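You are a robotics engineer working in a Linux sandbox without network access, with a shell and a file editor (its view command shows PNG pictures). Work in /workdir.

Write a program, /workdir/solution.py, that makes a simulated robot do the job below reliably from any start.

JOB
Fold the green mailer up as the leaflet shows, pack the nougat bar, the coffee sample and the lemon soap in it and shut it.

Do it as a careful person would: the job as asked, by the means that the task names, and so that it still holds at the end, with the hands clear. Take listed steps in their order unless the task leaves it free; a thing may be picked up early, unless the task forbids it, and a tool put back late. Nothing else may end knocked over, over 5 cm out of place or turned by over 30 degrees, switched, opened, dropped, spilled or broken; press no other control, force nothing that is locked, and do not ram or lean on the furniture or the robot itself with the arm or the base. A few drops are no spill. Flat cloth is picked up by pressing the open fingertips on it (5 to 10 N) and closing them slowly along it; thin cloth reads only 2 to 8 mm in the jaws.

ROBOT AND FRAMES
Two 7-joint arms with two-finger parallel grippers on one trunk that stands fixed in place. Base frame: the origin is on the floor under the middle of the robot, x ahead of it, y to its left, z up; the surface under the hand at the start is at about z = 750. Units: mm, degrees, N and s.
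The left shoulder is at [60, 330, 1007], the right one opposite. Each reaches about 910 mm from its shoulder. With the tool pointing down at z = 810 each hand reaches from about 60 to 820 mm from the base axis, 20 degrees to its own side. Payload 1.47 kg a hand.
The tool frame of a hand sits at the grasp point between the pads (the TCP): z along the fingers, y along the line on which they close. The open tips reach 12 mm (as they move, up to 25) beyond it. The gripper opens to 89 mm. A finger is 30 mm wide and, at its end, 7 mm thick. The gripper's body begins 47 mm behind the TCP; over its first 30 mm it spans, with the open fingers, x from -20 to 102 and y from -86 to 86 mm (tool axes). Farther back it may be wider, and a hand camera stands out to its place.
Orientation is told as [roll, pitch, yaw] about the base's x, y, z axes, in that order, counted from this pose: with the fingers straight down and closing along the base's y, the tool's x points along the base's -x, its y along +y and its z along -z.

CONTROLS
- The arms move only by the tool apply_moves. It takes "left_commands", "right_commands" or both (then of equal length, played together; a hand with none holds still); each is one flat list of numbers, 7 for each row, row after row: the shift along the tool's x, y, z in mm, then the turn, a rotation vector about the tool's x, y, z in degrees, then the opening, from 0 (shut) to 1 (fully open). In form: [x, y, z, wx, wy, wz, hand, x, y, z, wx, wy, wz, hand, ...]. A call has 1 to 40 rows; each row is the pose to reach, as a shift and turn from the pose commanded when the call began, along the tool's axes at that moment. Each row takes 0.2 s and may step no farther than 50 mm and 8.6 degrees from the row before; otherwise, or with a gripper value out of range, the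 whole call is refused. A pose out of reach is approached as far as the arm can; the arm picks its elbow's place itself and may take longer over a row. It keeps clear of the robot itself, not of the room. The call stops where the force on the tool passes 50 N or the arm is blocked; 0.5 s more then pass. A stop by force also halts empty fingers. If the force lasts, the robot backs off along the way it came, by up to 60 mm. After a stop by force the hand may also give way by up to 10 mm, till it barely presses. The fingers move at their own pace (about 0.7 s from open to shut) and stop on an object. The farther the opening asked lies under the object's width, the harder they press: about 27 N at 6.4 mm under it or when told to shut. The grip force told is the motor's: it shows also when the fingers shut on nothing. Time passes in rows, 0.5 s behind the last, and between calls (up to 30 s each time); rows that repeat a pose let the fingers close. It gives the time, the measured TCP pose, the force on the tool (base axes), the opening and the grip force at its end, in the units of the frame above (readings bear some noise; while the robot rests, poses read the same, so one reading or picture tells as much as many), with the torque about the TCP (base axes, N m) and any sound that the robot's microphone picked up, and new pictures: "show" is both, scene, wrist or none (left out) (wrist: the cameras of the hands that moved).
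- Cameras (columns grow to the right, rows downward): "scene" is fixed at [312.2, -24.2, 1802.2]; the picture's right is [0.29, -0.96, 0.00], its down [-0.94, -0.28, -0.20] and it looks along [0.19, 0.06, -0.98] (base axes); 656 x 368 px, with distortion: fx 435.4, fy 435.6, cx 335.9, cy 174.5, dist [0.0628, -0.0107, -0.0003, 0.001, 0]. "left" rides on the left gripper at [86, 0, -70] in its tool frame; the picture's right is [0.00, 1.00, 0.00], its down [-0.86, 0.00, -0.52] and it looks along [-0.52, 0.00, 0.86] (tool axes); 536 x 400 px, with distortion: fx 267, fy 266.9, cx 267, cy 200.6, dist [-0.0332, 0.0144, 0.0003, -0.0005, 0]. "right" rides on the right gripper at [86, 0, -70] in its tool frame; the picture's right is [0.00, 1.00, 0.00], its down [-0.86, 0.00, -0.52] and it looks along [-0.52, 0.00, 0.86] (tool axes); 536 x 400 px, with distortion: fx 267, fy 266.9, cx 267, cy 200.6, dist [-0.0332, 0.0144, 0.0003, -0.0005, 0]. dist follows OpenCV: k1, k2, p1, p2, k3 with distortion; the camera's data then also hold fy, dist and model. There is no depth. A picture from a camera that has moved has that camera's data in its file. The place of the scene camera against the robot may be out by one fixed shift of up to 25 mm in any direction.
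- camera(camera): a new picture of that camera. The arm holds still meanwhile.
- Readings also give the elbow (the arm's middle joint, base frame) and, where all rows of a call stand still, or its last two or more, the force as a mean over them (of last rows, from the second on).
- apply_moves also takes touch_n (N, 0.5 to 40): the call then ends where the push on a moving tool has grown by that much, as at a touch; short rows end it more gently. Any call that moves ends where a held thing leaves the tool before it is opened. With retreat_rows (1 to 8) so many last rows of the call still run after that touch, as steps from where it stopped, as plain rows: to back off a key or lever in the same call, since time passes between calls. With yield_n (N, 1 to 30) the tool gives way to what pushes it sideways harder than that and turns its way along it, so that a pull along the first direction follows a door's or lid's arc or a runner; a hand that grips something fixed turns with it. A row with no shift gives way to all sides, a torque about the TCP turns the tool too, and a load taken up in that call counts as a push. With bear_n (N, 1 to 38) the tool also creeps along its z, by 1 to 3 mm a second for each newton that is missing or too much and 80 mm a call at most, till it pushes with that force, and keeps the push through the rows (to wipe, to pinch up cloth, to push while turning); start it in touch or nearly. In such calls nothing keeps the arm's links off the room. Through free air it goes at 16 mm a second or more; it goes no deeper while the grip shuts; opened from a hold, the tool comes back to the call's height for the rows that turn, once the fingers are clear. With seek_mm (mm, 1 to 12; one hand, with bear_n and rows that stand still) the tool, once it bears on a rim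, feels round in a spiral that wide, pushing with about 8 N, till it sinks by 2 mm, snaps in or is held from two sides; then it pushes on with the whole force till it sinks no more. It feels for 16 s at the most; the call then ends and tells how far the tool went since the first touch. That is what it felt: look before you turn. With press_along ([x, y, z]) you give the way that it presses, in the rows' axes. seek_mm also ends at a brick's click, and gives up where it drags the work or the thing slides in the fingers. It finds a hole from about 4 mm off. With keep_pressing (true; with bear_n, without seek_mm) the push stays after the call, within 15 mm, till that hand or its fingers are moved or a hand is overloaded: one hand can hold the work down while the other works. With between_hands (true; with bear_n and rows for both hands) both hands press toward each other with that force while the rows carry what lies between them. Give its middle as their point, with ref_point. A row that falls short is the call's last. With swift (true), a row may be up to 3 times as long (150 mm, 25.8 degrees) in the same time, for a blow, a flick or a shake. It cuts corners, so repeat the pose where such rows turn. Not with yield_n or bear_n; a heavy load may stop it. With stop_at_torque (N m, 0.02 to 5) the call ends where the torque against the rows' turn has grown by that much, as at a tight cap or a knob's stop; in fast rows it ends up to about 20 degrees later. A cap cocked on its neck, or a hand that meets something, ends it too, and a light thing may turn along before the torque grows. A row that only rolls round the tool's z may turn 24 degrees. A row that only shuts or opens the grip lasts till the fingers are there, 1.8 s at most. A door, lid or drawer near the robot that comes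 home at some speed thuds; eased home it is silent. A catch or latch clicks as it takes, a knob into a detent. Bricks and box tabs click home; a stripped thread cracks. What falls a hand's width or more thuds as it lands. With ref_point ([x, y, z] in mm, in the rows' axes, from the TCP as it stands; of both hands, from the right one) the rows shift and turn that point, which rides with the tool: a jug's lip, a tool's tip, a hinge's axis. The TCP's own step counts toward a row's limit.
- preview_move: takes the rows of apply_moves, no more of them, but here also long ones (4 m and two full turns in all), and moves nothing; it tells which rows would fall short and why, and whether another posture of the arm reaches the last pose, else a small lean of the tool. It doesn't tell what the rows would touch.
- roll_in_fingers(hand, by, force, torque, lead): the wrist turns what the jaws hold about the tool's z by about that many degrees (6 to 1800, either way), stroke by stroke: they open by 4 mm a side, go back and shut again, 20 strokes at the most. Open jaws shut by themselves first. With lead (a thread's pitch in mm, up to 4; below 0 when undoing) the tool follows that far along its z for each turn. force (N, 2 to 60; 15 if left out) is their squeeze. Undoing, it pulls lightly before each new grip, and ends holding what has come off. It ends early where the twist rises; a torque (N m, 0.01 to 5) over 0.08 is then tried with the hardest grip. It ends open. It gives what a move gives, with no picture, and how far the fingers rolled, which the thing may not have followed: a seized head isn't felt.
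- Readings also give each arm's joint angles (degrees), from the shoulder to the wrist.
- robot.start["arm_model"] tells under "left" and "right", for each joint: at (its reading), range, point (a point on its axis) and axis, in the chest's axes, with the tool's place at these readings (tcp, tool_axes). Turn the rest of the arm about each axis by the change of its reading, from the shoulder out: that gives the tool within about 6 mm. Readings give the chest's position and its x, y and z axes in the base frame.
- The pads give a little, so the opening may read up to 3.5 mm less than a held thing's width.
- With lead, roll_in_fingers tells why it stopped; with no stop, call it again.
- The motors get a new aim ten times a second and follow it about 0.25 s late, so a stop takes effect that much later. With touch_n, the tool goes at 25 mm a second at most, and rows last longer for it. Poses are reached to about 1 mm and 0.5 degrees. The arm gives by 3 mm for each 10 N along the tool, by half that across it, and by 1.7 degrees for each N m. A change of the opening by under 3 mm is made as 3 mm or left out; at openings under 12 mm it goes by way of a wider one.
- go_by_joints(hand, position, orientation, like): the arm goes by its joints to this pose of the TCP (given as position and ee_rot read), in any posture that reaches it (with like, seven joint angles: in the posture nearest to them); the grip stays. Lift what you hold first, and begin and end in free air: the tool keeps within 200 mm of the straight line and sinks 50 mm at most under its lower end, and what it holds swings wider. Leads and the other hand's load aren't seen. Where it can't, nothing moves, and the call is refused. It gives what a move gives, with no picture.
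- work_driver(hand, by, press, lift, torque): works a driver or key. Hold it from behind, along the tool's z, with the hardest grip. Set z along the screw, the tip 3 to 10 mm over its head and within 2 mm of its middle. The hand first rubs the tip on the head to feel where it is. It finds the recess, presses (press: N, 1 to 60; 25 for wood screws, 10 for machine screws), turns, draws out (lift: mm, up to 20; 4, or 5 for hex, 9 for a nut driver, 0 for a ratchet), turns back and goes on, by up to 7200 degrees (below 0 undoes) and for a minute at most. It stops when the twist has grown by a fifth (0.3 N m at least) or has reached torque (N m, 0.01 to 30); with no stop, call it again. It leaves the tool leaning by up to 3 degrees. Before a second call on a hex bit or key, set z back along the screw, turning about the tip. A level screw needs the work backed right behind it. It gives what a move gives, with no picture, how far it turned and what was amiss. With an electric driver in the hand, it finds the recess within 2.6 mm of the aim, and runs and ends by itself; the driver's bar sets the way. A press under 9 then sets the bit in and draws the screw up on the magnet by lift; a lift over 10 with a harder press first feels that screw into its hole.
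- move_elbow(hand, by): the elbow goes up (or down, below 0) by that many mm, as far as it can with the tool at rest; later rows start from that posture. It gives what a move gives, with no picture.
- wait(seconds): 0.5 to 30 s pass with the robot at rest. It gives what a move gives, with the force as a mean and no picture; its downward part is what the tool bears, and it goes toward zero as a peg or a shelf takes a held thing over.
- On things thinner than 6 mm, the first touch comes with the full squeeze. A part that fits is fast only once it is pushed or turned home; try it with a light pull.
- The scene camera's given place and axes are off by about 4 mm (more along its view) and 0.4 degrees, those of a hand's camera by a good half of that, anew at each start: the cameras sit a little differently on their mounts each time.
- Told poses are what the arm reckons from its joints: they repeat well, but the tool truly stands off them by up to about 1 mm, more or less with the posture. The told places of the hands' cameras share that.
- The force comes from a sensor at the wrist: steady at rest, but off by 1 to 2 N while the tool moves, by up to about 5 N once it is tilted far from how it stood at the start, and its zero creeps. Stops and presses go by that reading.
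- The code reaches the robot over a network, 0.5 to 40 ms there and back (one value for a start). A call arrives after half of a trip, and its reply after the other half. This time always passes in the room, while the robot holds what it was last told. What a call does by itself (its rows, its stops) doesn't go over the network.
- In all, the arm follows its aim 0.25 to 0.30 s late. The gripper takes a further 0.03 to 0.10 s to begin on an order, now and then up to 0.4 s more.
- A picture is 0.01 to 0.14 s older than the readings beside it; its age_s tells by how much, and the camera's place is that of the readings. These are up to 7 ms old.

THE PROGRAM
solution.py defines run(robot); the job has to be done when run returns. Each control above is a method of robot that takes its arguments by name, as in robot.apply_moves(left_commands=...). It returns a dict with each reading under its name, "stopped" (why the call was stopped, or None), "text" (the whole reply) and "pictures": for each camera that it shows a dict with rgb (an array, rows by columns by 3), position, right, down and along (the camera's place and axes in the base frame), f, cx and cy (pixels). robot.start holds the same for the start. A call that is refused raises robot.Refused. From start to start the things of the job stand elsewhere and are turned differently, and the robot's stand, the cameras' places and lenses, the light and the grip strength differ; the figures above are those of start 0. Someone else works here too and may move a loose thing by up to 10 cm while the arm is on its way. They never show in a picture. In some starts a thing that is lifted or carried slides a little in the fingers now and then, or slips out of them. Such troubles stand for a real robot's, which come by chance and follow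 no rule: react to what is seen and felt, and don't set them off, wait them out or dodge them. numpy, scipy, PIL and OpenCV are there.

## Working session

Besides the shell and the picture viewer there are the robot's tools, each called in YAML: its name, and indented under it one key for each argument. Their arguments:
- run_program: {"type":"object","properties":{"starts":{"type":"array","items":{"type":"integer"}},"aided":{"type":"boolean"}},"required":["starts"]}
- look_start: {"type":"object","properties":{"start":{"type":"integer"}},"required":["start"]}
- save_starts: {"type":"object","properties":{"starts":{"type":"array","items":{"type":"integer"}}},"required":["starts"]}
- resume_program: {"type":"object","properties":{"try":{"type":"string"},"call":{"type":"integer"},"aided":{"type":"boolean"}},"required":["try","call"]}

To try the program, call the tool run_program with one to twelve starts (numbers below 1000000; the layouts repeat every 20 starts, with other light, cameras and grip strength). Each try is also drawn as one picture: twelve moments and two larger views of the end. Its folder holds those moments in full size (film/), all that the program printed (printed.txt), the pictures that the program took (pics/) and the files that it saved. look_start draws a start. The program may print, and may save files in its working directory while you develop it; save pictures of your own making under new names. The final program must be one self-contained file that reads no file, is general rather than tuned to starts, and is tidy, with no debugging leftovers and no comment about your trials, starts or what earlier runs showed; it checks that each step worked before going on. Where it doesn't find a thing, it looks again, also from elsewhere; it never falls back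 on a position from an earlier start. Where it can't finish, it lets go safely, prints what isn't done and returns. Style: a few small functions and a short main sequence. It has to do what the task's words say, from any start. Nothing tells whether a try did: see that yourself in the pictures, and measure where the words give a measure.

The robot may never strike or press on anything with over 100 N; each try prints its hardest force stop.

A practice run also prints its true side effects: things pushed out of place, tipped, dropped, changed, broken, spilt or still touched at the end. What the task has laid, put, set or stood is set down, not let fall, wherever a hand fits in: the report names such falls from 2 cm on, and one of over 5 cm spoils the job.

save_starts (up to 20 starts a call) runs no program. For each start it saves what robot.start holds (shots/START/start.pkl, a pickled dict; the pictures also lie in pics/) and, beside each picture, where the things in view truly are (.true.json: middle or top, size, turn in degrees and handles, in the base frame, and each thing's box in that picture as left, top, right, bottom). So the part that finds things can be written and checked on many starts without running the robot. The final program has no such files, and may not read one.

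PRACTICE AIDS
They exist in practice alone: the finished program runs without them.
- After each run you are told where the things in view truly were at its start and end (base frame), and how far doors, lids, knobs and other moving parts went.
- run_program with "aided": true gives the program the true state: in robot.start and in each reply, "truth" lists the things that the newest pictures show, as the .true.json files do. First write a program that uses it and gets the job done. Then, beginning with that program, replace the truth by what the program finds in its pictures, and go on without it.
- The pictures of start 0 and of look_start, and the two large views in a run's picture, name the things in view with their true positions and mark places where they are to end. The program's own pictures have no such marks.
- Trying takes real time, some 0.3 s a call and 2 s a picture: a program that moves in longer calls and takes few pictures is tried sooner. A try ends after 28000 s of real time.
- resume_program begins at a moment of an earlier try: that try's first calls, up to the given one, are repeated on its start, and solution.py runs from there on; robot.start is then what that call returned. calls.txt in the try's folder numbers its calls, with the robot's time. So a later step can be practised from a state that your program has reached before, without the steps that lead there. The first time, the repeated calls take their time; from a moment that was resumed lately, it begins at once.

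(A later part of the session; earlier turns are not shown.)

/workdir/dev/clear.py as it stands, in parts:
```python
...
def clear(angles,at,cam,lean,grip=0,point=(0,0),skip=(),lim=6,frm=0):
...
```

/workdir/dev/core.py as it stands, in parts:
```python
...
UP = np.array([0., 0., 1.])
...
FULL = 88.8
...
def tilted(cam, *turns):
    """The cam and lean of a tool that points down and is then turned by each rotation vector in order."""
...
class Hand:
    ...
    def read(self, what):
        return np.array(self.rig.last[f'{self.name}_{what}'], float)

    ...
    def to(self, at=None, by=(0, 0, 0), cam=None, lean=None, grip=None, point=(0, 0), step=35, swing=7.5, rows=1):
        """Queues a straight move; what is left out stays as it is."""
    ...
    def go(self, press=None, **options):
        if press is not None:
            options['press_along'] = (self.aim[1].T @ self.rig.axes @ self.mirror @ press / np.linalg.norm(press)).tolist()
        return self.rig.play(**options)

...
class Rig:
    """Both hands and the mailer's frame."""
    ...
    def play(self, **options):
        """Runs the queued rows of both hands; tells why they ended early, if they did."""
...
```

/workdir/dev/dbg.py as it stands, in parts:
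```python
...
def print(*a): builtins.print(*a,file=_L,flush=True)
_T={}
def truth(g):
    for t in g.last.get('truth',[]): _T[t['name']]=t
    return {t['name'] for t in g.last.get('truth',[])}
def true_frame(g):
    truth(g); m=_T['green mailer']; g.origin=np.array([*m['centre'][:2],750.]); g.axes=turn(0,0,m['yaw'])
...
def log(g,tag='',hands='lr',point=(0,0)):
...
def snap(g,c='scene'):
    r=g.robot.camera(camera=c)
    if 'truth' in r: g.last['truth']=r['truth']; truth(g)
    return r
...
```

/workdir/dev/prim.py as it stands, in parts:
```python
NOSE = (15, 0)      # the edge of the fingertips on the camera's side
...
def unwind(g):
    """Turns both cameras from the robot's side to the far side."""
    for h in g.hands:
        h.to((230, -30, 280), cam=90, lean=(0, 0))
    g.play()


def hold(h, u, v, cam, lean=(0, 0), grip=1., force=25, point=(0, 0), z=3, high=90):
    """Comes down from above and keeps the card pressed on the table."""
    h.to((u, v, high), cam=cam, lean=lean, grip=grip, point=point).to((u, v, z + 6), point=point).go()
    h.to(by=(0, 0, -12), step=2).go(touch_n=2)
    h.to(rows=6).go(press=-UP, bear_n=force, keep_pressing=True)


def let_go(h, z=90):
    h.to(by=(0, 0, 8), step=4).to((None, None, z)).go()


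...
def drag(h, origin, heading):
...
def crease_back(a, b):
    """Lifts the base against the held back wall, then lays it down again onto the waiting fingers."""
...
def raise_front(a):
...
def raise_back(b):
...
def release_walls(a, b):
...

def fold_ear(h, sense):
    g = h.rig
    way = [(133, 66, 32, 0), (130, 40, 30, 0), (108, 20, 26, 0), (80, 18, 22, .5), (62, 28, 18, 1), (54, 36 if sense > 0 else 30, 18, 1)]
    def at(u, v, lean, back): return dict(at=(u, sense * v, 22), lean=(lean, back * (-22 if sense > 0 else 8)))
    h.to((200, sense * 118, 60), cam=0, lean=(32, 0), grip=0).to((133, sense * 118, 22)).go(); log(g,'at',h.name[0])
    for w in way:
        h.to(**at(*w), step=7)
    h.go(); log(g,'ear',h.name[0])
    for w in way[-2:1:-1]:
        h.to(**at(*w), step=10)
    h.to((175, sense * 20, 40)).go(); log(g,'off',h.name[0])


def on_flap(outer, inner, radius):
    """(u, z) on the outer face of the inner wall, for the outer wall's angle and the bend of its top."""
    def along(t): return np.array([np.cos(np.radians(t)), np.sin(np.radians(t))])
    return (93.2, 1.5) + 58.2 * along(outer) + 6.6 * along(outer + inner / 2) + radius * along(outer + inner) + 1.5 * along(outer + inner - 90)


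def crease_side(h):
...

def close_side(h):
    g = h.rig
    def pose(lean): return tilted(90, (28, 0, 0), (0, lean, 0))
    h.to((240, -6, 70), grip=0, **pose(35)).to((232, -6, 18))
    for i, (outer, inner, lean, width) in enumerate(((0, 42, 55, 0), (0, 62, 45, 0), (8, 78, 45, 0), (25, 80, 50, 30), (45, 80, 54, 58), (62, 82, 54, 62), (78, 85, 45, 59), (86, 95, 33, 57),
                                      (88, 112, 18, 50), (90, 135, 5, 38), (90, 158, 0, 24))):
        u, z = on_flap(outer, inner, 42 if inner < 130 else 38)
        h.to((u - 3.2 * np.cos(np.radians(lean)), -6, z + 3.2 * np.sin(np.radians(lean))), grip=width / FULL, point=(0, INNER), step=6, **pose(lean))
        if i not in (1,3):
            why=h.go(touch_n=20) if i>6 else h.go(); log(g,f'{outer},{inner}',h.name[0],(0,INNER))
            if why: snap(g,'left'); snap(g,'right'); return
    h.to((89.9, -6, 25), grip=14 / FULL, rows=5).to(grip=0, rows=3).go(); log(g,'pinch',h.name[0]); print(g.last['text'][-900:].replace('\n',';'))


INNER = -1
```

resume_program:
  try: "035_start19"
  call: 83
  aided: true

```text
start 19: the program ran to its end; ended at 216 s after 11 calls; force stops 0; side effects: sample box is still touched; sample box front is still touched; picture: runs/036_start19/film.png
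truly, at the start (base frame, mm): green mailer middle [435.0, 9.0, 751.0], turned -84.0 degrees; nougat bar middle [524.0, 352.0, 767.0], turned 99.0 degrees; green mailer inside top [439.0, 10.0, 753.0], turned -84.0 degrees; coffee sample middle [514.0, -423.0, 767.0], turned 5.0 degrees; lemon soap middle [499.0, -332.0, 767.0], turned 14.0 degrees; green mailer left outer wall middle [421.0, 131.0, 751.0], turned to -0.0 degrees (shut 90.0, open 0.0); green mailer left back ear middle [508.0, 134.0, 751.0], turned to 0.0 degrees (shut 90.0, open 0.0); green mailer left wall top middle [418.0, 163.0, 751.0], turned to 0.0 degrees (shut 90.0, open 0.0); green mailer left inner wall middle [414.0, 195.0, 751.0], turned to 0.0 degrees (shut 90.0, open 0.0); green mailer back wall middle [522.0, 19.0, 751.0], turned to -0.0 degrees (shut 90.0, open 0.0); green mailer left front ear middle [336.0, 115.0, 751.0], turned to -0.0 degrees (shut 90.0, open 0.0); green mailer front wall middle [348.0, 0.0, 751.0], turned to 0.0 degrees (shut 90.0, open 0.0); green mailer left lid wing middle [598.0, 131.0, 751.0], turned to 0.0 degrees (shut 90.0, open 0.0); green mailer lid middle [608.0, 28.0, 751.0], turned to -0.0 degrees (shut 90.0, open 0.0); green mailer right inner wall middle [455.0, -176.0, 751.0], turned to 0.0 degrees (shut 90.0, open 0.0); green mailer right outer wall middle [448.0, -112.0, 751.0], turned to -0.0 degrees (shut 90.0, open 0.0)
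truly, at the end (base frame, mm): green mailer middle [436.0, 6.0, 751.0], turned -76.0 degrees; nougat bar middle [524.0, 352.0, 767.0], turned 99.0 degrees; green mailer inside top [440.0, 7.0, 753.0], turned -76.0 degrees; coffee sample middle [514.0, -423.0, 767.0], turned 5.0 degrees; green mailer right inner wall middle [460.0, -93.0, 813.0], turned to 73.6 degrees (shut 90.0, open 0.0); green mailer front wall middle [377.0, -8.0, 780.0], turned to 86.2 degrees (shut 90.0, open 0.0); green mailer right wall top middle [467.0, -119.0, 801.0], turned to 36.1 degrees (shut 90.0, open 0.0); green mailer back wall middle [495.0, 21.0, 781.0], turned to 86.4 degrees (shut 90.0, open 0.0); green mailer right front ear middle [424.0, -91.0, 781.0], turned to 85.4 degrees (shut 90.0, open 0.0); green mailer right back ear middle [492.0, -75.0, 781.0], turned to 84.1 degrees (shut 90.0, open 0.0); green mailer right outer wall middle [463.0, -102.0, 774.0], turned to 51.6 degrees (shut 90.0, open 0.0); green mailer left outer wall middle [406.0, 125.0, 752.0], turned to 0.2 degrees (shut 90.0, open 0.0); green mailer right lid wing middle [552.0, -71.0, 859.0], turned to 0.2 degrees (shut 90.0, open 0.0); green mailer left front ear middle [333.0, 93.0, 778.0], turned to -42.7 degrees (shut 90.0, open 0.0); green mailer left back ear middle [484.0, 132.0, 778.0], turned to -39.4 degrees (shut 90.0, open 0.0); green mailer left wall top middle [399.0, 157.0, 752.0], turned to -0.1 degrees (shut 90.0, open 0.0)
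truly, parts that move: green mailer left outer wall turns from 90 (shut) to 0 (open) degrees: -0 at the start, -0 to 0.3 on the way, 0.2 at the end; green mailer left back ear turns from 90 (shut) to 0 (open) degrees: 0 at the start, -39.4 to 0 on the way, -39.4 at the end; green mailer left wall top turns from 90 (shut) to 0 (open) degrees: 0 at the start, -0.1 to 0 on the way, -0.1 at the end; green mailer left inner wall turns from 90 (shut) to 0 (open) degrees: 0 at the start, 0 to 0 on the way, 0 at the end; green mailer back wall turns from 90 (shut) to 0 (open) degrees: -0 at the start, -0 to 86.4 on the way, 86.4 at the end; green mailer left front ear turns from 90 (shut) to 0 (open) degrees: -0 at the start, -42.7 to -0 on the way, -42.7 at the end; green mailer front wall turns from 90 (shut) to 0 (open) degrees: 0 at the start, 0 to 86.2 on the way, 86.2 at the end; green mailer left lid wing turns from 90 (shut) to 0 (open) degrees: 0 at the start, 0 to 0 on the way, 0 at the end
```

```bash
cd /workdir && dev/L 260
```

```text
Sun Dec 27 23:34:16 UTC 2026
/workdir/runs/036_start19
up      201s |r 88.6 8.0 25.4 F -2.3 -0.7 -0.9 GAP22 | bw=83 fw=83 lbe=-39 lfe=-43 rbe=89 rfe=89 riw=103 row=88 rwt=55 
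   op 40.0 0.7 [-0.08 -0.11 -0.1 ] []
off     203s |r 90.1 10.0 100.5 F -1.1 -0.1 -0.6 GAP13 | bw=83 fw=83 lbe=-39 lfe=-43 rbe=82 rfe=87 riw=74 row=52 rwt=41 
   op 40.0 0.2 [-0.1  -0.1  -0.09] []
touch   207s |r 88.1 -0.1 65.3 F -0.0 0.6 0.5 GAP21 | bw=83 fw=83 lbe=-39 lfe=-43 rbe=82 rfe=87 riw=77 row=52 rwt=41 STOP:row 7 (right hand): the force on the tool changed 
   op 0.0 22.5 [-0.07  0.04  0.01] ["stopped in row 7 (right hand): the force on the tool changed by as much as was asked; the commanded pose now lies on the row's line, as far along as the tool got"]
press   209s |r 86.5 -0.2 64.1 F -1.2 -2.6 10.0 GAP20 | bw=84 fw=83 lbe=-39 lfe=-43 rbe=85 rfe=87 riw=77 row=53 rwt=41 
   op 0.0 22.2 [-0.12  0.2   0.  ] []
press   210s |r 84.8 -0.1 63.5 F -1.6 -3.6 19.9 GAP18 | bw=84 fw=84 lbe=-39 lfe=-43 rbe=88 rfe=89 riw=80 row=55 rwt=39 
   op 0.0 22.0 [-0.09  0.37 -0.01] []
press   212s |r 82.1 -0.2 62.6 F -3.6 -5.2 29.7 GAP16 | bw=84 fw=84 lbe=-39 lfe=-43 rbe=93 rfe=94 riw=82 row=58 rwt=37 
   op 0.0 22.0 [-0.12  0.5  -0.06] []
press   214s |r 80.3 0.1 61.8 F -5.2 -5.6 37.2 GAP14 | bw=85 fw=85 lbe=-39 lfe=-43 rbe=97 rfe=98 riw=84 row=60 rwt=35 
   op 0.0 21.6 [-0.07  0.59 -0.05] []
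up      216s |r 88.1 -0.2 79.4 F -0.5 0.1 -0.5 GAP23 | bw=86 fw=86 lbe=-39 lfe=-43 rbe=84 rfe=85 riw=74 row=52 rwt=36 
   op 0.0 22.8 [-0.07 -0.02  0.01] []
```

```bash
cd /workdir && cat > dev/e7.py <<'E'
def main(robot):
    g=Rig(robot); L,R=g.hands
    truth(g); true_frame(g)
    def tx(): print('   op',R.read('opening'),R.read('finger_force'),R.read('moment'),[l for l in g.last['text'].split('\n') if not re.match('left_|right_|chest|clock|right joints|left joints',l)],[_T['green mailer right '+n]['now'] for n in('outer wall','wall top','inner wall')])
    for f in (18,26,32,38,38):
        R.to(rows=6).go(press=-UP,bear_n=f); log(g,'press','r'); tx()
    snap(g,'right')
    for w in (20,16,12):
        R.to(grip=w/FULL,rows=5).go(); log(g,'close','r'); tx()
    R.to(grip=40/FULL,rows=5).go(); log(g,'open','r'); tx()
    R.to(by=(0,0,25),step=3).go(); log(g,'up','r'); tx()
    snap(g,'right')
E
dev/B prim e7
```

```text
(no output)
```

resume_program:
  try: "035_start19"
  call: 83
  aided: true

```text
start 19: the program ran to its end; ended at 218 s after 12 calls; force stops 0; side effects: sample box is still touched; sample box front is still touched; picture: runs/037_start19/film.png
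truly, at the start (base frame, mm): green mailer middle [435.0, 9.0, 751.0], turned -84.0 degrees; nougat bar middle [524.0, 352.0, 767.0], turned 99.0 degrees; green mailer inside top [439.0, 10.0, 753.0], turned -84.0 degrees; coffee sample middle [514.0, -423.0, 767.0], turned 5.0 degrees; lemon soap middle [499.0, -332.0, 767.0], turned 14.0 degrees; green mailer left outer wall middle [421.0, 131.0, 751.0], turned to -0.0 degrees (shut 90.0, open 0.0); green mailer left back ear middle [508.0, 134.0, 751.0], turned to 0.0 degrees (shut 90.0, open 0.0); green mailer left wall top middle [418.0, 163.0, 751.0], turned to 0.0 degrees (shut 90.0, open 0.0); green mailer left inner wall middle [414.0, 195.0, 751.0], turned to 0.0 degrees (shut 90.0, open 0.0); green mailer back wall middle [522.0, 19.0, 751.0], turned to -0.0 degrees (shut 90.0, open 0.0); green mailer left front ear middle [336.0, 115.0, 751.0], turned to -0.0 degrees (shut 90.0, open 0.0); green mailer front wall middle [348.0, 0.0, 751.0], turned to 0.0 degrees (shut 90.0, open 0.0); green mailer left lid wing middle [598.0, 131.0, 751.0], turned to 0.0 degrees (shut 90.0, open 0.0); green mailer lid middle [608.0, 28.0, 751.0], turned to -0.0 degrees (shut 90.0, open 0.0); green mailer right inner wall middle [455.0, -176.0, 751.0], turned to 0.0 degrees (shut 90.0, open 0.0); green mailer right outer wall middle [448.0, -112.0, 751.0], turned to -0.0 degrees (shut 90.0, open 0.0)
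truly, at the end (base frame, mm): green mailer middle [436.0, 7.0, 751.0], turned -76.0 degrees; nougat bar middle [524.0, 352.0, 767.0], turned 99.0 degrees; green mailer inside top [440.0, 8.0, 753.0], turned -76.0 degrees; coffee sample middle [514.0, -423.0, 767.0], turned 5.0 degrees; lemon soap middle [499.0, -332.0, 767.0], turned 14.0 degrees; green mailer right inner wall middle [457.0, -77.0, 781.0], turned to 86.6 degrees (shut 90.0, open 0.0); green mailer right outer wall middle [458.0, -84.0, 781.0], turned to 89.5 degrees (shut 90.0, open 0.0); green mailer right wall top middle [457.0, -81.0, 809.0], turned to 92.7 degrees (shut 90.0, open 0.0); green mailer right front ear middle [424.0, -89.0, 781.0], turned to 89.5 degrees (shut 90.0, open 0.0); green mailer right back ear middle [490.0, -72.0, 780.0], turned to 89.5 degrees (shut 90.0, open 0.0); green mailer front wall middle [377.0, -8.0, 780.0], turned to 86.7 degrees (shut 90.0, open 0.0); green mailer back wall middle [494.0, 21.0, 781.0], turned to 87.9 degrees (shut 90.0, open 0.0); green mailer left outer wall middle [406.0, 126.0, 752.0], turned to 0.2 degrees (shut 90.0, open 0.0); green mailer left front ear middle [334.0, 94.0, 778.0], turned to -42.7 degrees (shut 90.0, open 0.0); green mailer left back ear middle [484.0, 132.0, 779.0], turned to -39.4 degrees (shut 90.0, open 0.0); green mailer right lid wing middle [549.0, -71.0, 860.0], turned to 0.2 degrees (shut 90.0, open 0.0)
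truly, parts that move: green mailer left outer wall turns from 90 (shut) to 0 (open) degrees: -0 at the start, -0 to 0.2 on the way, 0.2 at the end; green mailer left back ear turns from 90 (shut) to 0 (open) degrees: 0 at the start, -39.4 to 0 on the way, -39.4 at the end; green mailer left wall top turns from 90 (shut) to 0 (open) degrees: 0 at the start, 0 to 0 on the way, 0 at the end; green mailer left inner wall turns from 90 (shut) to 0 (open) degrees: 0 at the start, 0 to 0 on the way, 0 at the end; green mailer back wall turns from 90 (shut) to 0 (open) degrees: -0 at the start, -0 to 87.9 on the way, 87.9 at the end; green mailer left front ear turns from 90 (shut) to 0 (open) degrees: -0 at the start, -42.7 to -0 on the way, -42.7 at the end; green mailer front wall turns from 90 (shut) to 0 (open) degrees: 0 at the start, 0 to 86.7 on the way, 86.7 at the end; green mailer left lid wing turns from 90 (shut) to 0 (open) degrees: 0 at the start, 0 to 0 on the way, 0 at the end
```

```bash
cd /workdir && dev/L 260
```

```text
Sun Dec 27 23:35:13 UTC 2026
/workdir/runs/037_start19
press   202s |r 88.9 7.9 17.0 F 5.1 -2.9 16.6 GAP24 | bw=84 fw=86 lbe=-39 lfe=-43 rbe=90 rfe=91 riw=100 row=90 rwt=80 heard: click, click
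   op 40.0 0.0 [-0.09  0.6   0.18] ['heard: click, click'] [90.5, 79.5, 99.8]
press   203s |r 88.2 7.8 15.9 F 6.4 -4.9 24.6 GAP24 | bw=84 fw=86 lbe=-39 lfe=-43 rbe=90 rfe=90 riw=94 row=90 rwt=86 
   op 40.0 0.1 [-0.16  0.88  0.23] [] [90.5, 86.3, 94.0]
press   205s |r 87.8 7.6 15.3 F 8.2 -6.2 31.3 GAP24 | bw=85 fw=86 lbe=-39 lfe=-43 rbe=90 rfe=90 riw=89 row=90 rwt=91 
   op 40.0 0.0 [-0.25  1.13  0.26] [] [90.5, 91.1, 89.2]
press   207s |r 87.5 7.6 14.9 F 9.0 -7.5 37.8 GAP24 | bw=85 fw=86 lbe=-39 lfe=-43 rbe=90 rfe=90 riw=87 row=90 rwt=93 
   op 40.0 0.1 [-0.33  1.35  0.31] [] [90.5, 93.4, 86.8]
press   209s |r 87.2 7.6 14.9 F 8.9 -7.4 37.9 GAP24 | bw=86 fw=86 lbe=-39 lfe=-43 rbe=90 rfe=90 riw=87 row=90 rwt=94 
   op 40.0 0.0 [-0.3   1.37  0.33] [] [90.5, 93.5, 86.8]
close   210s |r 87.2 8.5 14.3 F 9.0 -5.2 37.6 GAP24 | bw=86 fw=86 lbe=-39 lfe=-43 rbe=90 rfe=90 riw=87 row=90 rwt=94 
   op 20.0 0.0 [-0.3   1.41  0.36] [] [90.5, 93.6, 86.8]
close   212s |r 87.0 8.8 14.2 F 8.3 -5.0 37.0 GAP24 | bw=86 fw=86 lbe=-39 lfe=-43 rbe=90 rfe=90 riw=87 row=90 rwt=94 
   op 17.2 0.1 [-0.39  1.37  0.3 ] [] [90.5, 93.6, 86.7]
close   213s |r 88.2 8.6 14.2 F 8.7 -5.3 38.3 GAP23 | bw=87 fw=86 lbe=-39 lfe=-43 rbe=90 rfe=90 riw=87 row=90 rwt=94 
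   op 13.2 4.5 [-0.6   1.42  0.16] [] [90.4, 93.8, 86.6]
open    216s |r 86.7 8.2 15.3 F 9.3 -8.2 39.8 GAP23 | bw=87 fw=87 lbe=-39 lfe=-43 rbe=90 rfe=90 riw=87 row=90 rwt=94 
   op 40.5 0.1 [-0.33  1.42  0.36] [] [90.5, 93.8, 86.6]
up      218s |r 88.6 8.0 22.1 F -1.2 -0.2 -0.6 GAP23 | bw=88 fw=87 lbe=-39 lfe=-43 rbe=90 rfe=90 riw=87 row=90 rwt=93 
   op 40.5 0.0 [-0.1  -0.11 -0.1 ] [] [89.5, 92.7, 86.6]
```

```bash
cd /workdir
python3 - <<'E'
s=open('/workdir/dev/prim.py').read()
i=s.index("def close_side")
s=s[:i]+'''def close_side(h):
    g = h.rig
    def pose(lean): return tilted(90, (38, 0, 0), (0, lean, 0))
    h.to((245, 16, 60), grip=0, **pose(45)).to((228, 16, 20))
    for i, (outer, inner, lean, width) in enumerate(((0, 45, 55, 0), (0, 62, 45, 0), (8, 78, 45, 0), (25, 80, 50, 30), (45, 80, 54, 58), (62, 82, 54, 62), (78, 85, 45, 59), (86, 95, 33, 57),
                                      (88, 112, 18, 50), (90, 135, 5, 38), (90, 158, 0, 24))):
        u, z = on_flap(outer, inner, 40 if inner < 130 else 35)
        h.to((u - 3.2 * np.cos(np.radians(lean)), 16, z + 3.2 * np.sin(np.radians(lean))), grip=width / FULL, point=(0, INNER), step=6, **pose(lean))
        if i in (0,4,7,9,10): h.go(); log(g,f'{outer},{inner}',h.name[0],(0,INNER))
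    h.to((89.9, 16, 27), grip=13 / FULL, rows=5).go(); log(g,'near',h.name[0])
    clicks = 0
    for _ in range(3):
        h.to(grip=13 / FULL, rows=8).go(press=-UP, bear_n=16); log(g,'palm',h.name[0]); clicks += g.last['text'].count('click')
        h.to(grip=0).to(rows=2).go(); log(g,'pinch',h.name[0]); clicks += g.last['text'].count('click')
        h.to(grip=26 / FULL).to(rows=2).go(); log(g,'open',h.name[0]); clicks += g.last['text'].count('click')
        h.to(rows=8).go(press=-UP, bear_n=30); log(g,'home',h.name[0]); clicks += g.last['text'].count('click')
        if clicks >= 2:
            break
    h.to(rows=4).go(press=-UP, bear_n=25, keep_pressing=True); log(g,'keep',h.name[0])


INNER = -1
'''
open('/workdir/dev/prim.py','w').write(s)
E
cat > /tmp/s2.py <<'E'
exec(open('/workdir/dev/clear.py').read())
exec(open('/workdir/dev/prim.py').read())
for outer, inner, lean, width in ((0, 45, 55, 0), (0, 62, 45, 0), (8, 78, 45, 0), (25, 80, 50, 30), (45, 80, 54, 58), (62, 82, 54, 62), (78, 85, 45, 59), (86, 95, 33, 57),(88, 112, 18, 50), (90, 135, 5, 38), (90, 158, 0, 24)):
    A={'front':82,'back':82,'lid':-29,'right front ear':85,'right back ear':85,'right outer':outer,'right top':10,'right inner':inner-10}
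    u,z=on_flap(outer,inner,40 if inner<130 else 35); p=tilted(90,(38,0,0),(0,lean,0))
    print(outer,inner,clear(A,(u-3.2*np.cos(np.radians(lean)),16,z+3.2*np.sin(np.radians(lean))),p['cam'],p['lean'],width/88.8,(0,-1),skip=('right inner',)))
for at,l in(((245,16,60),45),((228,16,20),45)):
    p=tilted(90,(38,0,0),(0,l,0)); print(clear({'front':82,'back':82,'lid':-29,'right inner':35},at,p['cam'],p['lean'],0))
E
python3 /tmp/s2.py
```

```text
0 45 
0 62 
8 78 
25 80 
45 80 
62 82 
78 85 right outer -1 @0
86 95 right back ear 4 @4; right outer 0 pen53 @4
88 112 right front ear 6 @22; right back ear 3 @4; right outer 1 pen27 @4
90 135 right front ear 5 @28; right back ear 4 pen14 @0; right outer 5 pen25 @0
90 158 right front ear 0 pen18 @28; right back ear 0 pen15 @12; right outer 2 pen19 @38; right top 2 pen37 @45; right inner 3 pen23 @52
```

```bash
cd /workdir && cat > dev/e6.py <<'E'
def main(robot):
    g=Rig(robot); L,R=g.hands
    truth(g); t0=robot.start['clock']
    if t0<1:
        unwind(g); true_frame(g)
        drag(L,np.array([410.,0,750]),0); true_frame(g)
        true_frame(g); crease_back(R,L); true_frame(g)
        raise_front(R)
        true_frame(g)
        raise_back(L); true_frame(g)
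        release_walls(R,L); snap(g); true_frame(g); log(g,'walls')
    true_frame(g)
    L.to((150,-4,150),cam=0,lean=(10,0),grip=.4).go()
    hold(L,58,-4,0,lean=(10,0),grip=.4,point=NOSE,high=130,force=30); log(g,'hold'); true_frame(g)
    fold_ear(R,1); fold_ear(R,-1); snap(g); true_frame(g)
    crease_side(R); true_frame(g); close_side(R); true_frame(g)
    let_go(L,110); L.to((200,0,110)).go()
    fold_ear(L,1); fold_ear(L,-1); snap(g); true_frame(g)
    crease_side(L); true_frame(g); close_side(L); true_frame(g)
    for h in g.hands: h.to(by=(0,-25,45)).to((130,-40,140))
    g.play(); log(g,'done'); snap(g,'left'); snap(g,'right')
E
dev/B prim e6 && python3 dev/mock.py 19; grep -n camera runs/032_start19/calls.txt | head -3; sed -n 40,44p runs/032_start19/calls.txt
```

```text
60 fold_ear h.go(); log(g,'ear',h.name[0]) {'gap': 41, 'table': 38, 'reach': 34}
61 fold_ear h.to((175, sense * 20, 40)).go(); log(g,'off',h.name[0]) {'gap': 46, 'table': 51, 'reach': 11}
start 19 calls 127
41:41 102.6 s camera
52:52 136.6 s camera
72:72 181.6 s camera
40 102.6 s apply_moves
41 102.6 s camera
42 106.3 s apply_moves
43 108.5 s apply_moves
44 110.2 s apply_moves
```

resume_program:
  try: "032_start19"
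  call: 40
  aided: true

```text
start 19: the program ran to its end; ended at 215 s after 46 calls; force stops 0; side effects: sample box right roll is still touched; picture: runs/038_start19/film.png
truly, at the start (base frame, mm): green mailer middle [435.0, 9.0, 751.0], turned -84.0 degrees; nougat bar middle [524.0, 352.0, 767.0], turned 99.0 degrees; green mailer inside top [439.0, 10.0, 753.0], turned -84.0 degrees; coffee sample middle [514.0, -423.0, 767.0], turned 5.0 degrees; lemon soap middle [499.0, -332.0, 767.0], turned 14.0 degrees; green mailer left outer wall middle [421.0, 131.0, 751.0], turned to -0.0 degrees (shut 90.0, open 0.0); green mailer left back ear middle [508.0, 134.0, 751.0], turned to 0.0 degrees (shut 90.0, open 0.0); green mailer left wall top middle [418.0, 163.0, 751.0], turned to 0.0 degrees (shut 90.0, open 0.0); green mailer left inner wall middle [414.0, 195.0, 751.0], turned to 0.0 degrees (shut 90.0, open 0.0); green mailer back wall middle [522.0, 19.0, 751.0], turned to -0.0 degrees (shut 90.0, open 0.0); green mailer left front ear middle [336.0, 115.0, 751.0], turned to -0.0 degrees (shut 90.0, open 0.0); green mailer front wall middle [348.0, 0.0, 751.0], turned to 0.0 degrees (shut 90.0, open 0.0); green mailer left lid wing middle [598.0, 131.0, 751.0], turned to 0.0 degrees (shut 90.0, open 0.0); green mailer lid middle [608.0, 28.0, 751.0], turned to -0.0 degrees (shut 90.0, open 0.0); green mailer right inner wall middle [455.0, -176.0, 751.0], turned to 0.0 degrees (shut 90.0, open 0.0); green mailer right outer wall middle [448.0, -112.0, 751.0], turned to -0.0 degrees (shut 90.0, open 0.0)
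truly, at the end (base frame, mm): green mailer middle [454.0, 33.0, 751.0], turned -56.0 degrees; nougat bar middle [524.0, 352.0, 767.0], turned 99.0 degrees; green mailer inside top [458.0, 35.0, 753.0], turned -56.0 degrees; coffee sample middle [514.0, -423.0, 767.0], turned 5.0 degrees; lemon soap middle [499.0, -332.0, 767.0], turned 14.0 degrees; green mailer right inner wall middle [503.0, -38.0, 781.0], turned to 90.0 degrees (shut 90.0, open 0.0); green mailer right outer wall middle [506.0, -44.0, 781.0], turned to 90.5 degrees (shut 90.0, open 0.0); green mailer right wall top middle [504.0, -41.0, 809.0], turned to 90.3 degrees (shut 90.0, open 0.0); green mailer right back ear middle [532.0, -22.0, 780.0], turned to 90.1 degrees (shut 90.0, open 0.0); green mailer left inner wall middle [350.0, 188.0, 752.0], turned to -0.0 degrees (shut 90.0, open 0.0); green mailer left wall top middle [367.0, 161.0, 752.0], turned to -0.1 degrees (shut 90.0, open 0.0); green mailer right front ear middle [441.0, -99.0, 776.0], turned to -62.3 degrees (shut 90.0, open 0.0); green mailer back wall middle [504.0, 67.0, 781.0], turned to 88.6 degrees (shut 90.0, open 0.0); green mailer front wall middle [403.0, -2.0, 780.0], turned to 83.8 degrees (shut 90.0, open 0.0); green mailer left front ear middle [327.0, 79.0, 777.0], turned to -42.7 degrees (shut 90.0, open 0.0); green mailer left outer wall middle [386.0, 135.0, 752.0], turned to 0.4 degrees (shut 90.0, open 0.0)
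truly, parts that move: green mailer left outer wall turns from 90 (shut) to 0 (open) degrees: -0 at the start, -0 to 0.5 on the way, 0.4 at the end; green mailer left back ear turns from 90 (shut) to 0 (open) degrees: 0 at the start, -78.4 to 152.2 on the way, 77.5 at the end; green mailer left wall top turns from 90 (shut) to 0 (open) degrees: 0 at the start, -0.1 to 0 on the way, -0.1 at the end; green mailer left inner wall turns from 90 (shut) to 0 (open) degrees: 0 at the start, 0 to 0 on the way, -0 at the end; green mailer back wall turns from 90 (shut) to 0 (open) degrees: -0 at the start, -0 to 162.9 on the way, 88.6 at the end; green mailer left front ear turns from 90 (shut) to 0 (open) degrees: -0 at the start, -75 to -0 on the way, -42.7 at the end; green mailer front wall turns from 90 (shut) to 0 (open) degrees: 0 at the start, 0 to 161.6 on the way, 83.8 at the end; green mailer left lid wing turns from 90 (shut) to 0 (open) degrees: 0 at the start, 0 to 0.4 on the way, 0.3 at the end
```

```bash
cd /workdir && dev/L 210
```

```text
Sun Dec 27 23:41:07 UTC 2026
/workdir/runs/038_start19
hold    112s |l 41.7 -2.2 4.8 F 5.9 -7.2 28.9 |r 139.7 -110.6 127.7 F -0.5 0.2 -0.1 | bw=88 fw=96 lbe=-40 lfe=-43 l=-28 rfe=-43 
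at      116s |r 133.2 117.6 20.7 F 0.5 0.0 0.1 | bw=88 fw=96 lbe=-40 lfe=-43 l=-28 rbe=-40 rfe=-43? 
ear     123s |r 53.5 35.4 21.8 F -0.5 -0.4 0.0 | bw=82 fw=94 lbe=-40 lfe=-43 l=-28? rbe=148 rfe=-43 BOX -2 5 1 y3 t0 
off     126s |r 173.7 20.6 39.0 F -0.3 0.1 0.0 | bw=82 fw=94 lbe=-40 lfe=-43 l=-28? rbe=75 rfe=-43 BOX -2 5 1 y3 t0 
at      129s |r 133.1 -118.0 21.5 F -0.6 0.1 -0.2 | bw=82 fw=94 lbe=-40 lfe=-43 l=-28 rbe=75? rfe=-43 BOX -2 5 1 y3 t0 
ear     136s |r 54.7 -29.8 21.8 F -0.2 0.5 -0.2 | bw=82 fw=86 lbe=-40 lfe=-43 l=-29 rbe=75 rfe=-42 BOX -33 30 1 y29 t0 
off     138s |r 175.7 -20.1 40.2 F -0.6 0.4 -0.1 | bw=82 fw=86 lbe=-40 lfe=-43 l=-29 rbe=75 rfe=-42 BOX -33 30 1 y29 t0 
edge    149s |r 217.5 25.7 0.2 F 3.7 1.9 -0.2 | bw=82 fw=85 lbe=-40 lfe=-43 l=-29 rbe=75 rfe=-42? 
second  153s |r 216.6 -24.3 1.8 F 5.5 0.8 -0.1 | bw=82 fw=85 lbe=-40 lfe=-43 l=-29 rbe=75 rfe=-42? riw=2 row=4 rwt=3 
buckle  155s |r 214.2 -25.2 9.4 F 8.4 -2.8 1.2 | bw=82 fw=85 lbe=-40 lfe=-43 l=-29 rbe=75 rfe=-42? riw=10 rwt=10 
fold88  159s |r 156.2 0.8 52.9 F 1.6 0.9 0.4 | bw=82 fw=85 lbe=-40 lfe=-43 l=-29? rbe=75 rfe=-42 riw=74 row=6 rwt=15 
off     162s |r 230.3 0.3 69.6 F -0.1 0.6 -0.6 | bw=82 fw=85 lbe=-40 lfe=-43 l=-29 rbe=75 rfe=-42 riw=35 row=6? rwt=4 
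0,45    167s |r 191.5 16.4 38.0 F 4.7 -2.5 6.4 | bw=82 fw=85 lbe=-40 lfe=-43 l=-29? rbe=75 rfe=-42 riw=52 rwt=4 
45,80   171s |r 111.4 15.2 85.4 F 0.3 -1.1 1.0 | bw=82 fw=85 lbe=-40 lfe=-43 l=-29? rbe=82 rfe=-42 riw=68 row=57 rwt=12 
86,95   174s |r 49.8 15.5 67.1 F -0.5 -0.2 1.1 | bw=82 fw=83 lbe=-40 lfe=-43 l=-29? rbe=89 rfe=-57 riw=89 row=88 rwt=14 
90,135  177s |r 56.6 15.9 38.7 F -4.0 1.2 0.2 GAP13 | bw=82 fw=83 lbe=-40 lfe=-43 l=-29? rbe=89 rfe=-54 riw=126 row=88 rwt=12 
90,158  178s |r 67.2 16.0 31.4 F -3.7 -0.3 4.1 GAP10 | bw=83 fw=84 lbe=-40 lfe=-43 l=-29? rbe=90 rfe=-62 riw=132 row=90 rwt=23 
near    180s |r 87.4 16.3 27.2 F -4.5 1.3 0.1 GAP15 | bw=83 fw=84 lbe=-40 lfe=-43 l=-29? rbe=90 rfe=-62 riw=127 row=90 rwt=44 
palm    183s |r 88.7 16.6 18.0 F -2.4 -4.2 15.3 GAP17 | bw=84 fw=84 lbe=-40 lfe=-43 l=-29? rbe=90 rfe=-62 riw=118 row=90 rwt=58 
pinch   184s |r 90.5 16.7 17.5 F -1.5 -6.6 15.4 GAP17 | bw=84 fw=84 lbe=-40 lfe=-43 l=-29? rbe=90 rfe=-63 riw=120 row=90 rwt=60 
open    186s |r 89.4 16.7 16.4 F -0.3 -3.0 14.2 GAP18 | bw=84 fw=84 lbe=-40 lfe=-43 l=-29? rbe=90 rfe=-63 riw=94 row=90 rwt=75 
home    189s |r 88.8 16.5 15.7 F 2.7 -8.3 31.2 GAP18 | bw=84 fw=84 lbe=-40 lfe=-43 l=-29? rbe=90 rfe=-63 riw=94 row=90 rwt=76 
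palm    191s |r 87.5 16.7 15.7 F 0.2 -4.5 16.9 GAP17 | bw=83 fw=84 lbe=-40 lfe=-43 l=-29? rbe=92 rfe=-63 riw=103 row=91 rwt=70 
pinch   192s |r 90.8 16.7 15.8 F 1.7 -4.2 19.0 GAP18 | bw=83 fw=84 lbe=-40 lfe=-43 l=-29? rbe=90 rfe=-63 riw=109 row=90 rwt=71 
open    194s |r 89.3 17.0 15.5 F 0.9 -1.4 15.6 GAP18 | bw=86 fw=84 lbe=-40 lfe=-43 l=-29? rbe=90 rfe=-63 riw=100 row=90 rwt=80 heard: click, click
home    197s |r 88.7 16.8 14.3 F 2.3 -5.8 29.7 GAP18 | bw=86 fw=84 lbe=-40 lfe=-43 l=-29? rbe=90 rfe=-63 riw=90 row=90 rwt=90 
keep    198s |r 88.8 17.0 14.4 F 1.5 -3.8 24.5 GAP18 | bw=87 fw=84 lbe=-40 lfe=-43 l=-29? rbe=90 rfe=-63 riw=90 row=90 rwt=90 
at      205s |l 132.9 118.1 20.8 F -0.1 -0.1 0.3 | bw=87 fw=84 lbe=-40 lfe=-43? l=-29? rbe=90 rfe=-63 riw=90 row=90 rwt=90 
ear     212s |l 53.7 36.2 22.1 F 0.3 -0.4 -0.2 | bw=89 fw=84 lbe=152 lfe=-43? l=-29? rbe=90 rfe=-62 riw=90 row=90 rwt=90 BOX 5 4 1 y-2 t0 
off     214s |l 174.9 20.5 40.2 F 0.1 0.1 0.2 | bw=89 fw=84 lbe=78 lfe=-43? l=-29? rbe=90 rfe=-62 riw=90 row=90 rwt=90 BOX 5 4 1 y-2 t0 
!! fold_ear 372 215.3 out of reach
abort   215s |l 184.3 -27.7 46.6 F 0.2 0.2 0.2 |r 90.6 18.8 14.4 F 3.8 -3.8 24.6 | bw=89 fw=84 lbe=78? lfe=-43 l=-29? rbe=90 rfe=-62 riw=90 row=90 rwt=90 BOX 5 4 1 y-2 t0 left hand out of reach, approached as f
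```

```bash
cd /workdir && sed -n 41,47p runs/038_start19/calls.txt; cat > dev/e7.py <<'E'
def main(robot):
    g=Rig(robot); L,R=g.hands
    truth(g); true_frame(g); h=R
    for sense in (-1,1):
        if sense<0: way=[(122,104,20,0),(128,92,20,0),(135,80,20,0),(141,67,20,0),(143,54,20,0),(138,40,20,0),(126,27,20,0),(108,18,20,0),(80,18,20,.5),(62,26,18,1),(54,32,18,1)]
        else: way=[(126,106,28,0),(131,94,28,0),(136,82,26,0),(141,68,24,0),(143,54,20,0),(138,40,20,0),(126,27,20,0),(108,18,20,0),(80,18,20,.5),(62,28,18,1),(54,38,18,1)]
        def at(u,v,lean,back): return dict(at=(u,sense*v,13+8*back),lean=(lean,back*(-22 if sense>0 else 8)))
        h.to((200,sense*118,50),cam=0,lean=(way[0][2],0),grip=0).to((way[0][0],sense*118,14)).go(); log(g,'at','r')
        for w in way:
            h.to(**at(*w),step=5).go(); log(g,'ear','r')
        for w in way[-2:5:-1]: h.to(**at(*w),step=10)
        h.to((175,sense*20,40)).go(); log(g,'off','r')
E
dev/B prim e7
```

```text
41 106.3 s apply_moves
42 108.5 s apply_moves
43 110.1 s apply_moves
44 111.9 s apply_moves
45 115.6 s apply_moves
46 122.6 s apply_moves
47 125.9 s apply_moves
```

resume_program:
  try: "038_start19"
  call: 44
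  aided: true

```text
start 19: the program ran to its end; ended at 155 s after 26 calls; force stops 0; side effects: sample box is still touched; picture: runs/039_start19/film.png
truly, at the start (base frame, mm): green mailer middle [435.0, 9.0, 751.0], turned -84.0 degrees; nougat bar middle [524.0, 352.0, 767.0], turned 99.0 degrees; green mailer inside top [439.0, 10.0, 753.0], turned -84.0 degrees; coffee sample middle [514.0, -423.0, 767.0], turned 5.0 degrees; lemon soap middle [499.0, -332.0, 767.0], turned 14.0 degrees; green mailer left outer wall middle [421.0, 131.0, 751.0], turned to -0.0 degrees (shut 90.0, open 0.0); green mailer left back ear middle [508.0, 134.0, 751.0], turned to 0.0 degrees (shut 90.0, open 0.0); green mailer left wall top middle [418.0, 163.0, 751.0], turned to 0.0 degrees (shut 90.0, open 0.0); green mailer left inner wall middle [414.0, 195.0, 751.0], turned to 0.0 degrees (shut 90.0, open 0.0); green mailer back wall middle [522.0, 19.0, 751.0], turned to -0.0 degrees (shut 90.0, open 0.0); green mailer left front ear middle [336.0, 115.0, 751.0], turned to -0.0 degrees (shut 90.0, open 0.0); green mailer front wall middle [348.0, 0.0, 751.0], turned to 0.0 degrees (shut 90.0, open 0.0); green mailer left lid wing middle [598.0, 131.0, 751.0], turned to 0.0 degrees (shut 90.0, open 0.0); green mailer lid middle [608.0, 28.0, 751.0], turned to -0.0 degrees (shut 90.0, open 0.0); green mailer right inner wall middle [455.0, -176.0, 751.0], turned to 0.0 degrees (shut 90.0, open 0.0); green mailer right outer wall middle [448.0, -112.0, 751.0], turned to -0.0 degrees (shut 90.0, open 0.0)
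truly, at the end (base frame, mm): green mailer middle [424.0, 0.0, 751.0], turned -83.0 degrees; nougat bar middle [524.0, 352.0, 767.0], turned 99.0 degrees; green mailer right inner wall middle [447.0, -185.0, 752.0], turned to -0.0 degrees (shut 90.0, open 0.0); green mailer right wall top middle [443.0, -154.0, 752.0], turned to 0.2 degrees (shut 90.0, open 0.0); green mailer front wall middle [366.0, -7.0, 780.0], turned to 89.9 degrees (shut 90.0, open 0.0); green mailer back wall middle [487.0, 8.0, 780.0], turned to 81.6 degrees (shut 90.0, open 0.0); green mailer left outer wall middle [409.0, 122.0, 752.0], turned to 0.3 degrees (shut 90.0, open 0.0); green mailer right outer wall middle [439.0, -122.0, 752.0], turned to 0.0 degrees (shut 90.0, open 0.0); green mailer right back ear middle [473.0, -87.0, 783.0], turned to 83.7 degrees (shut 90.0, open 0.0); green mailer left back ear middle [490.0, 119.0, 776.0], turned to -40.0 degrees (shut 90.0, open 0.0); green mailer right front ear middle [403.0, -98.0, 779.0], turned to 80.4 degrees (shut 90.0, open 0.0); green mailer left wall top middle [405.0, 154.0, 752.0], turned to -0.1 degrees (shut 90.0, open 0.0); green mailer right lid wing middle [537.0, -90.0, 857.0], turned to 1.4 degrees (shut 90.0, open 0.0); green mailer lid middle [524.0, 13.0, 856.0], turned to -27.0 degrees (shut 90.0, open 0.0); green mailer left lid wing middle [512.0, 115.0, 857.0], turned to 0.4 degrees (shut 90.0, open 0.0); green mailer left inner wall middle [401.0, 185.0, 752.0], turned to -0.0 degrees (shut 90.0, open 0.0)
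truly, parts that move: green mailer left outer wall turns from 90 (shut) to 0 (open) degrees: -0 at the start, -0 to 0.3 on the way, 0.3 at the end; green mailer left back ear turns from 90 (shut) to 0 (open) degrees: 0 at the start, -40 to 0 on the way, -40 at the end; green mailer left wall top turns from 90 (shut) to 0 (open) degrees: 0 at the start, -0.1 to 0 on the way, -0.1 at the end; green mailer left inner wall turns from 90 (shut) to 0 (open) degrees: 0 at the start, 0 to 0 on the way, -0 at the end; green mailer back wall turns from 90 (shut) to 0 (open) degrees: -0 at the start, -0 to 90.8 on the way, 81.6 at the end; green mailer left front ear turns from 90 (shut) to 0 (open) degrees: -0 at the start, -42.9 to -0 on the way, -42.8 at the end; green mailer front wall turns from 90 (shut) to 0 (open) degrees: 0 at the start, 0 to 96.8 on the way, 89.9 at the end; green mailer left lid wing turns from 90 (shut) to 0 (open) degrees: 0 at the start, 0 to 0.4 on the way, 0.4 at the end
```

```bash
cd /workdir && dev/L 210 | sed 's/lbe=-[0-9]*.\? //; s/lfe=-[0-9]*.\? //'
```

```text
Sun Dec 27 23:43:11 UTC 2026
/workdir/runs/039_start19
at      116s |r 122.5 -118.1 13.5 F 0.1 0.2 -0.3 | bw=88 fw=96 l=-28 rbe=-40? rfe=-43 
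ear     117s |r 121.7 -104.0 12.7 F -0.3 0.0 -0.3 | bw=88 fw=96 l=-28 rbe=-40? rfe=-35 
ear     118s |r 128.2 -91.6 13.2 F -0.3 -0.2 0.0 | bw=88 fw=96 l=-28 rbe=-40? rfe=-21 
ear     119s |r 135.0 -80.5 13.0 F -0.1 -0.1 -0.3 | bw=88 fw=96 l=-28 rbe=-40? rfe=-8 
ear     120s |r 141.0 -66.6 12.6 F -0.1 -0.1 -0.2 | bw=88 fw=96 l=-28 rbe=-40? rfe=6 
ear     121s |r 142.9 -54.7 12.9 F -0.1 -0.1 -0.4 | bw=88 fw=96 l=-28 rbe=-40? rfe=19 
ear     122s |r 138.1 -41.1 13.3 F 0.8 -2.9 2.0 | bw=88 fw=94 l=-28 rbe=-40 rfe=34 
ear     124s |r 126.1 -27.0 13.0 F 0.3 -0.7 -0.5 | bw=88 fw=92 l=-28 rbe=-40 rfe=60 
ear     125s |r 108.4 -18.0 13.1 F 0.3 -0.1 -0.7 | bw=88 fw=92 l=-28 rbe=-40 rfe=87 
ear     127s |r 80.3 -17.8 17.5 F 0.4 0.2 -0.6 | bw=88 fw=90 l=-28? rbe=-40 rfe=128 
ear     129s |r 62.2 -26.1 20.8 F 0.3 0.9 -0.2 | bw=88 fw=88 l=-28 rbe=-40 rfe=150 
ear     130s |r 53.9 -32.0 21.5 F -0.4 1.1 0.0 | bw=88 fw=86 l=-28 rbe=-40 rfe=160 
off     133s |r 175.1 -19.9 39.8 F -0.4 0.1 -0.3 | bw=88 fw=85 l=-28 rbe=-40 rfe=82 
at      135s |r 128.4 119.1 14.4 F 3.3 0.7 1.0 | bw=89 fw=85 l=-29 rbe=-40 rfe=82? BOX 1 2 1 y0 t0 
ear     136s |r 128.0 107.6 13.3 F 2.9 1.6 1.0 | bw=90 fw=85 l=-28 rbe=-35 rfe=82? rlw=4 BOX 1 2 1 y0 t0 
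ear     137s |r 130.5 94.0 12.9 F -0.5 0.4 -0.3 | bw=89 fw=85 l=-27 rbe=-18 rfe=82? BOX 1 2 1 y0 t0 
ear     138s |r 136.3 81.7 12.5 F -0.5 0.7 -0.2 | bw=89 fw=85 l=-27? rbe=-5 rfe=82 BOX 1 2 1 y0 t0 
ear     140s |r 140.8 67.9 13.2 F -0.4 0.8 -0.3 | bw=89 fw=85 l=-27? rbe=10 rfe=82 BOX 1 2 1 y0 t0 
ear     141s |r 143.7 54.2 12.7 F -0.2 0.9 -0.4 | bw=89 fw=85 l=-27? rbe=24 rfe=82 BOX 1 2 1 y0 t0 
ear     142s |r 138.1 40.3 12.7 F -0.4 1.2 -0.4 | bw=89 fw=85 l=-27? rbe=42 rfe=82 BOX 1 2 1 y0 t0 
ear     143s |r 126.0 27.2 12.7 F 0.4 1.0 -0.6 | bw=89 fw=85 l=-27? rbe=64 rfe=82 BOX 1 2 1 y0 t0 
ear     145s |r 107.9 17.5 13.0 F 0.4 0.1 -0.4 | bw=88 fw=85 l=-27? rbe=88 rfe=82 BOX 1 2 1 y0 t0 
ear     148s |r 80.0 18.9 16.7 F 0.1 -0.4 -0.2 | bw=84 fw=85 l=-27? rbe=123 rfe=82 BOX 1 2 1 y0 t0 
ear     149s |r 62.1 28.2 20.4 F -0.3 -0.3 -0.6 | bw=82 fw=90 l=-27? rbe=144 rfe=82 BOX 1 2 1 y0 t0 
ear     151s |r 52.6 37.4 21.2 F -0.8 -0.7 -0.1 | bw=82 fw=90 l=-27 rbe=156 rfe=82 BOX 1 2 1 y0 t0 
off     155s |r 174.7 22.4 38.3 F -0.3 0.4 -0.2 | bw=82 fw=90 l=-27? rbe=84 rfe=80 BOX 1 2 1 y0 t0 
```

```bash
cd /workdir && python3 - <<'E'
s=open('dev/prim.py').read()
i=s.index("def fold_ear"); j=s.index("def on_flap")
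s=s[:i]+'''def fold_ear(h, sense):
    g = h.rig
    u, lean, end, back = (130, 30, 38, -22) if sense > 0 else (122, 20, 32, 8)
    way = [(u, 118, 14, lean, 0), (u, 104, 13, lean, 0), (141, 68, 13, 22, 0), (143, 54, 13, 20, 0), (138, 40, 13, 20, 0),
           (126, 27, 13, 20, 0), (108, 18, 13, 20, 0), (80, 18, 17, 20, back / 2), (62, 27, 21, 18, back), (54, end, 21, 18, back)]
    h.to((190, sense * 115, 50), cam=0, lean=(lean, 0), grip=0)
    for u, v, z, *lean in way:
        h.to((u, sense * v, z), lean=lean, step=7)
    h.go(); log(g,'ear',h.name[0])
    for u, v, z, *lean in way[-2:5:-1]:
        h.to((u, sense * v, z), lean=lean, step=10)
    h.to((180, sense * 18, 35)).go(); log(g,'off',h.name[0])


'''+s[j:]
s=s.replace("go(press=-UP, bear_n=16); log(g,'palm'","go(press=-UP, bear_n=28); log(g,'palm'").replace("h.to(grip=26 / FULL)","h.to(grip=19 / FULL)")
open('dev/prim.py','w').write(s)
s=open('dev/e6.py').read()
s=s.replace("fold_ear(R,1); fold_ear(R,-1)","fold_ear(R,-1); fold_ear(R,1)").replace("fold_ear(L,1); fold_ear(L,-1)","fold_ear(L,-1); fold_ear(L,1)")
s=s.replace("    true_frame(g)\n    L.to((150,-4,150),cam=0,lean=(10,0),grip=.4).go()\n    hold(","        L.to((150,-4,150),cam=0,lean=(10,0),grip=.4).go()\n        hold(").replace("log(g,'hold'); true_frame(g)\n    fold_ear(R","log(g,'hold')\n    true_frame(g)\n    fold_ear(R")
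open('dev/e6.py','w').write(s)
E
dev/B prim e6 && python3 dev/mock.py 19
```

```text
63 fold_ear h.go(); log(g,'ear',h.name[0]) {'gap': 41, 'table': 50, 'reach': 18}
64 fold_ear h.to((180, sense * 18, 35)).go(); log(g,'off',h.name[0]) {'gap': 45, 'table': 50, 'reach': 16}
start 19 calls 127
```

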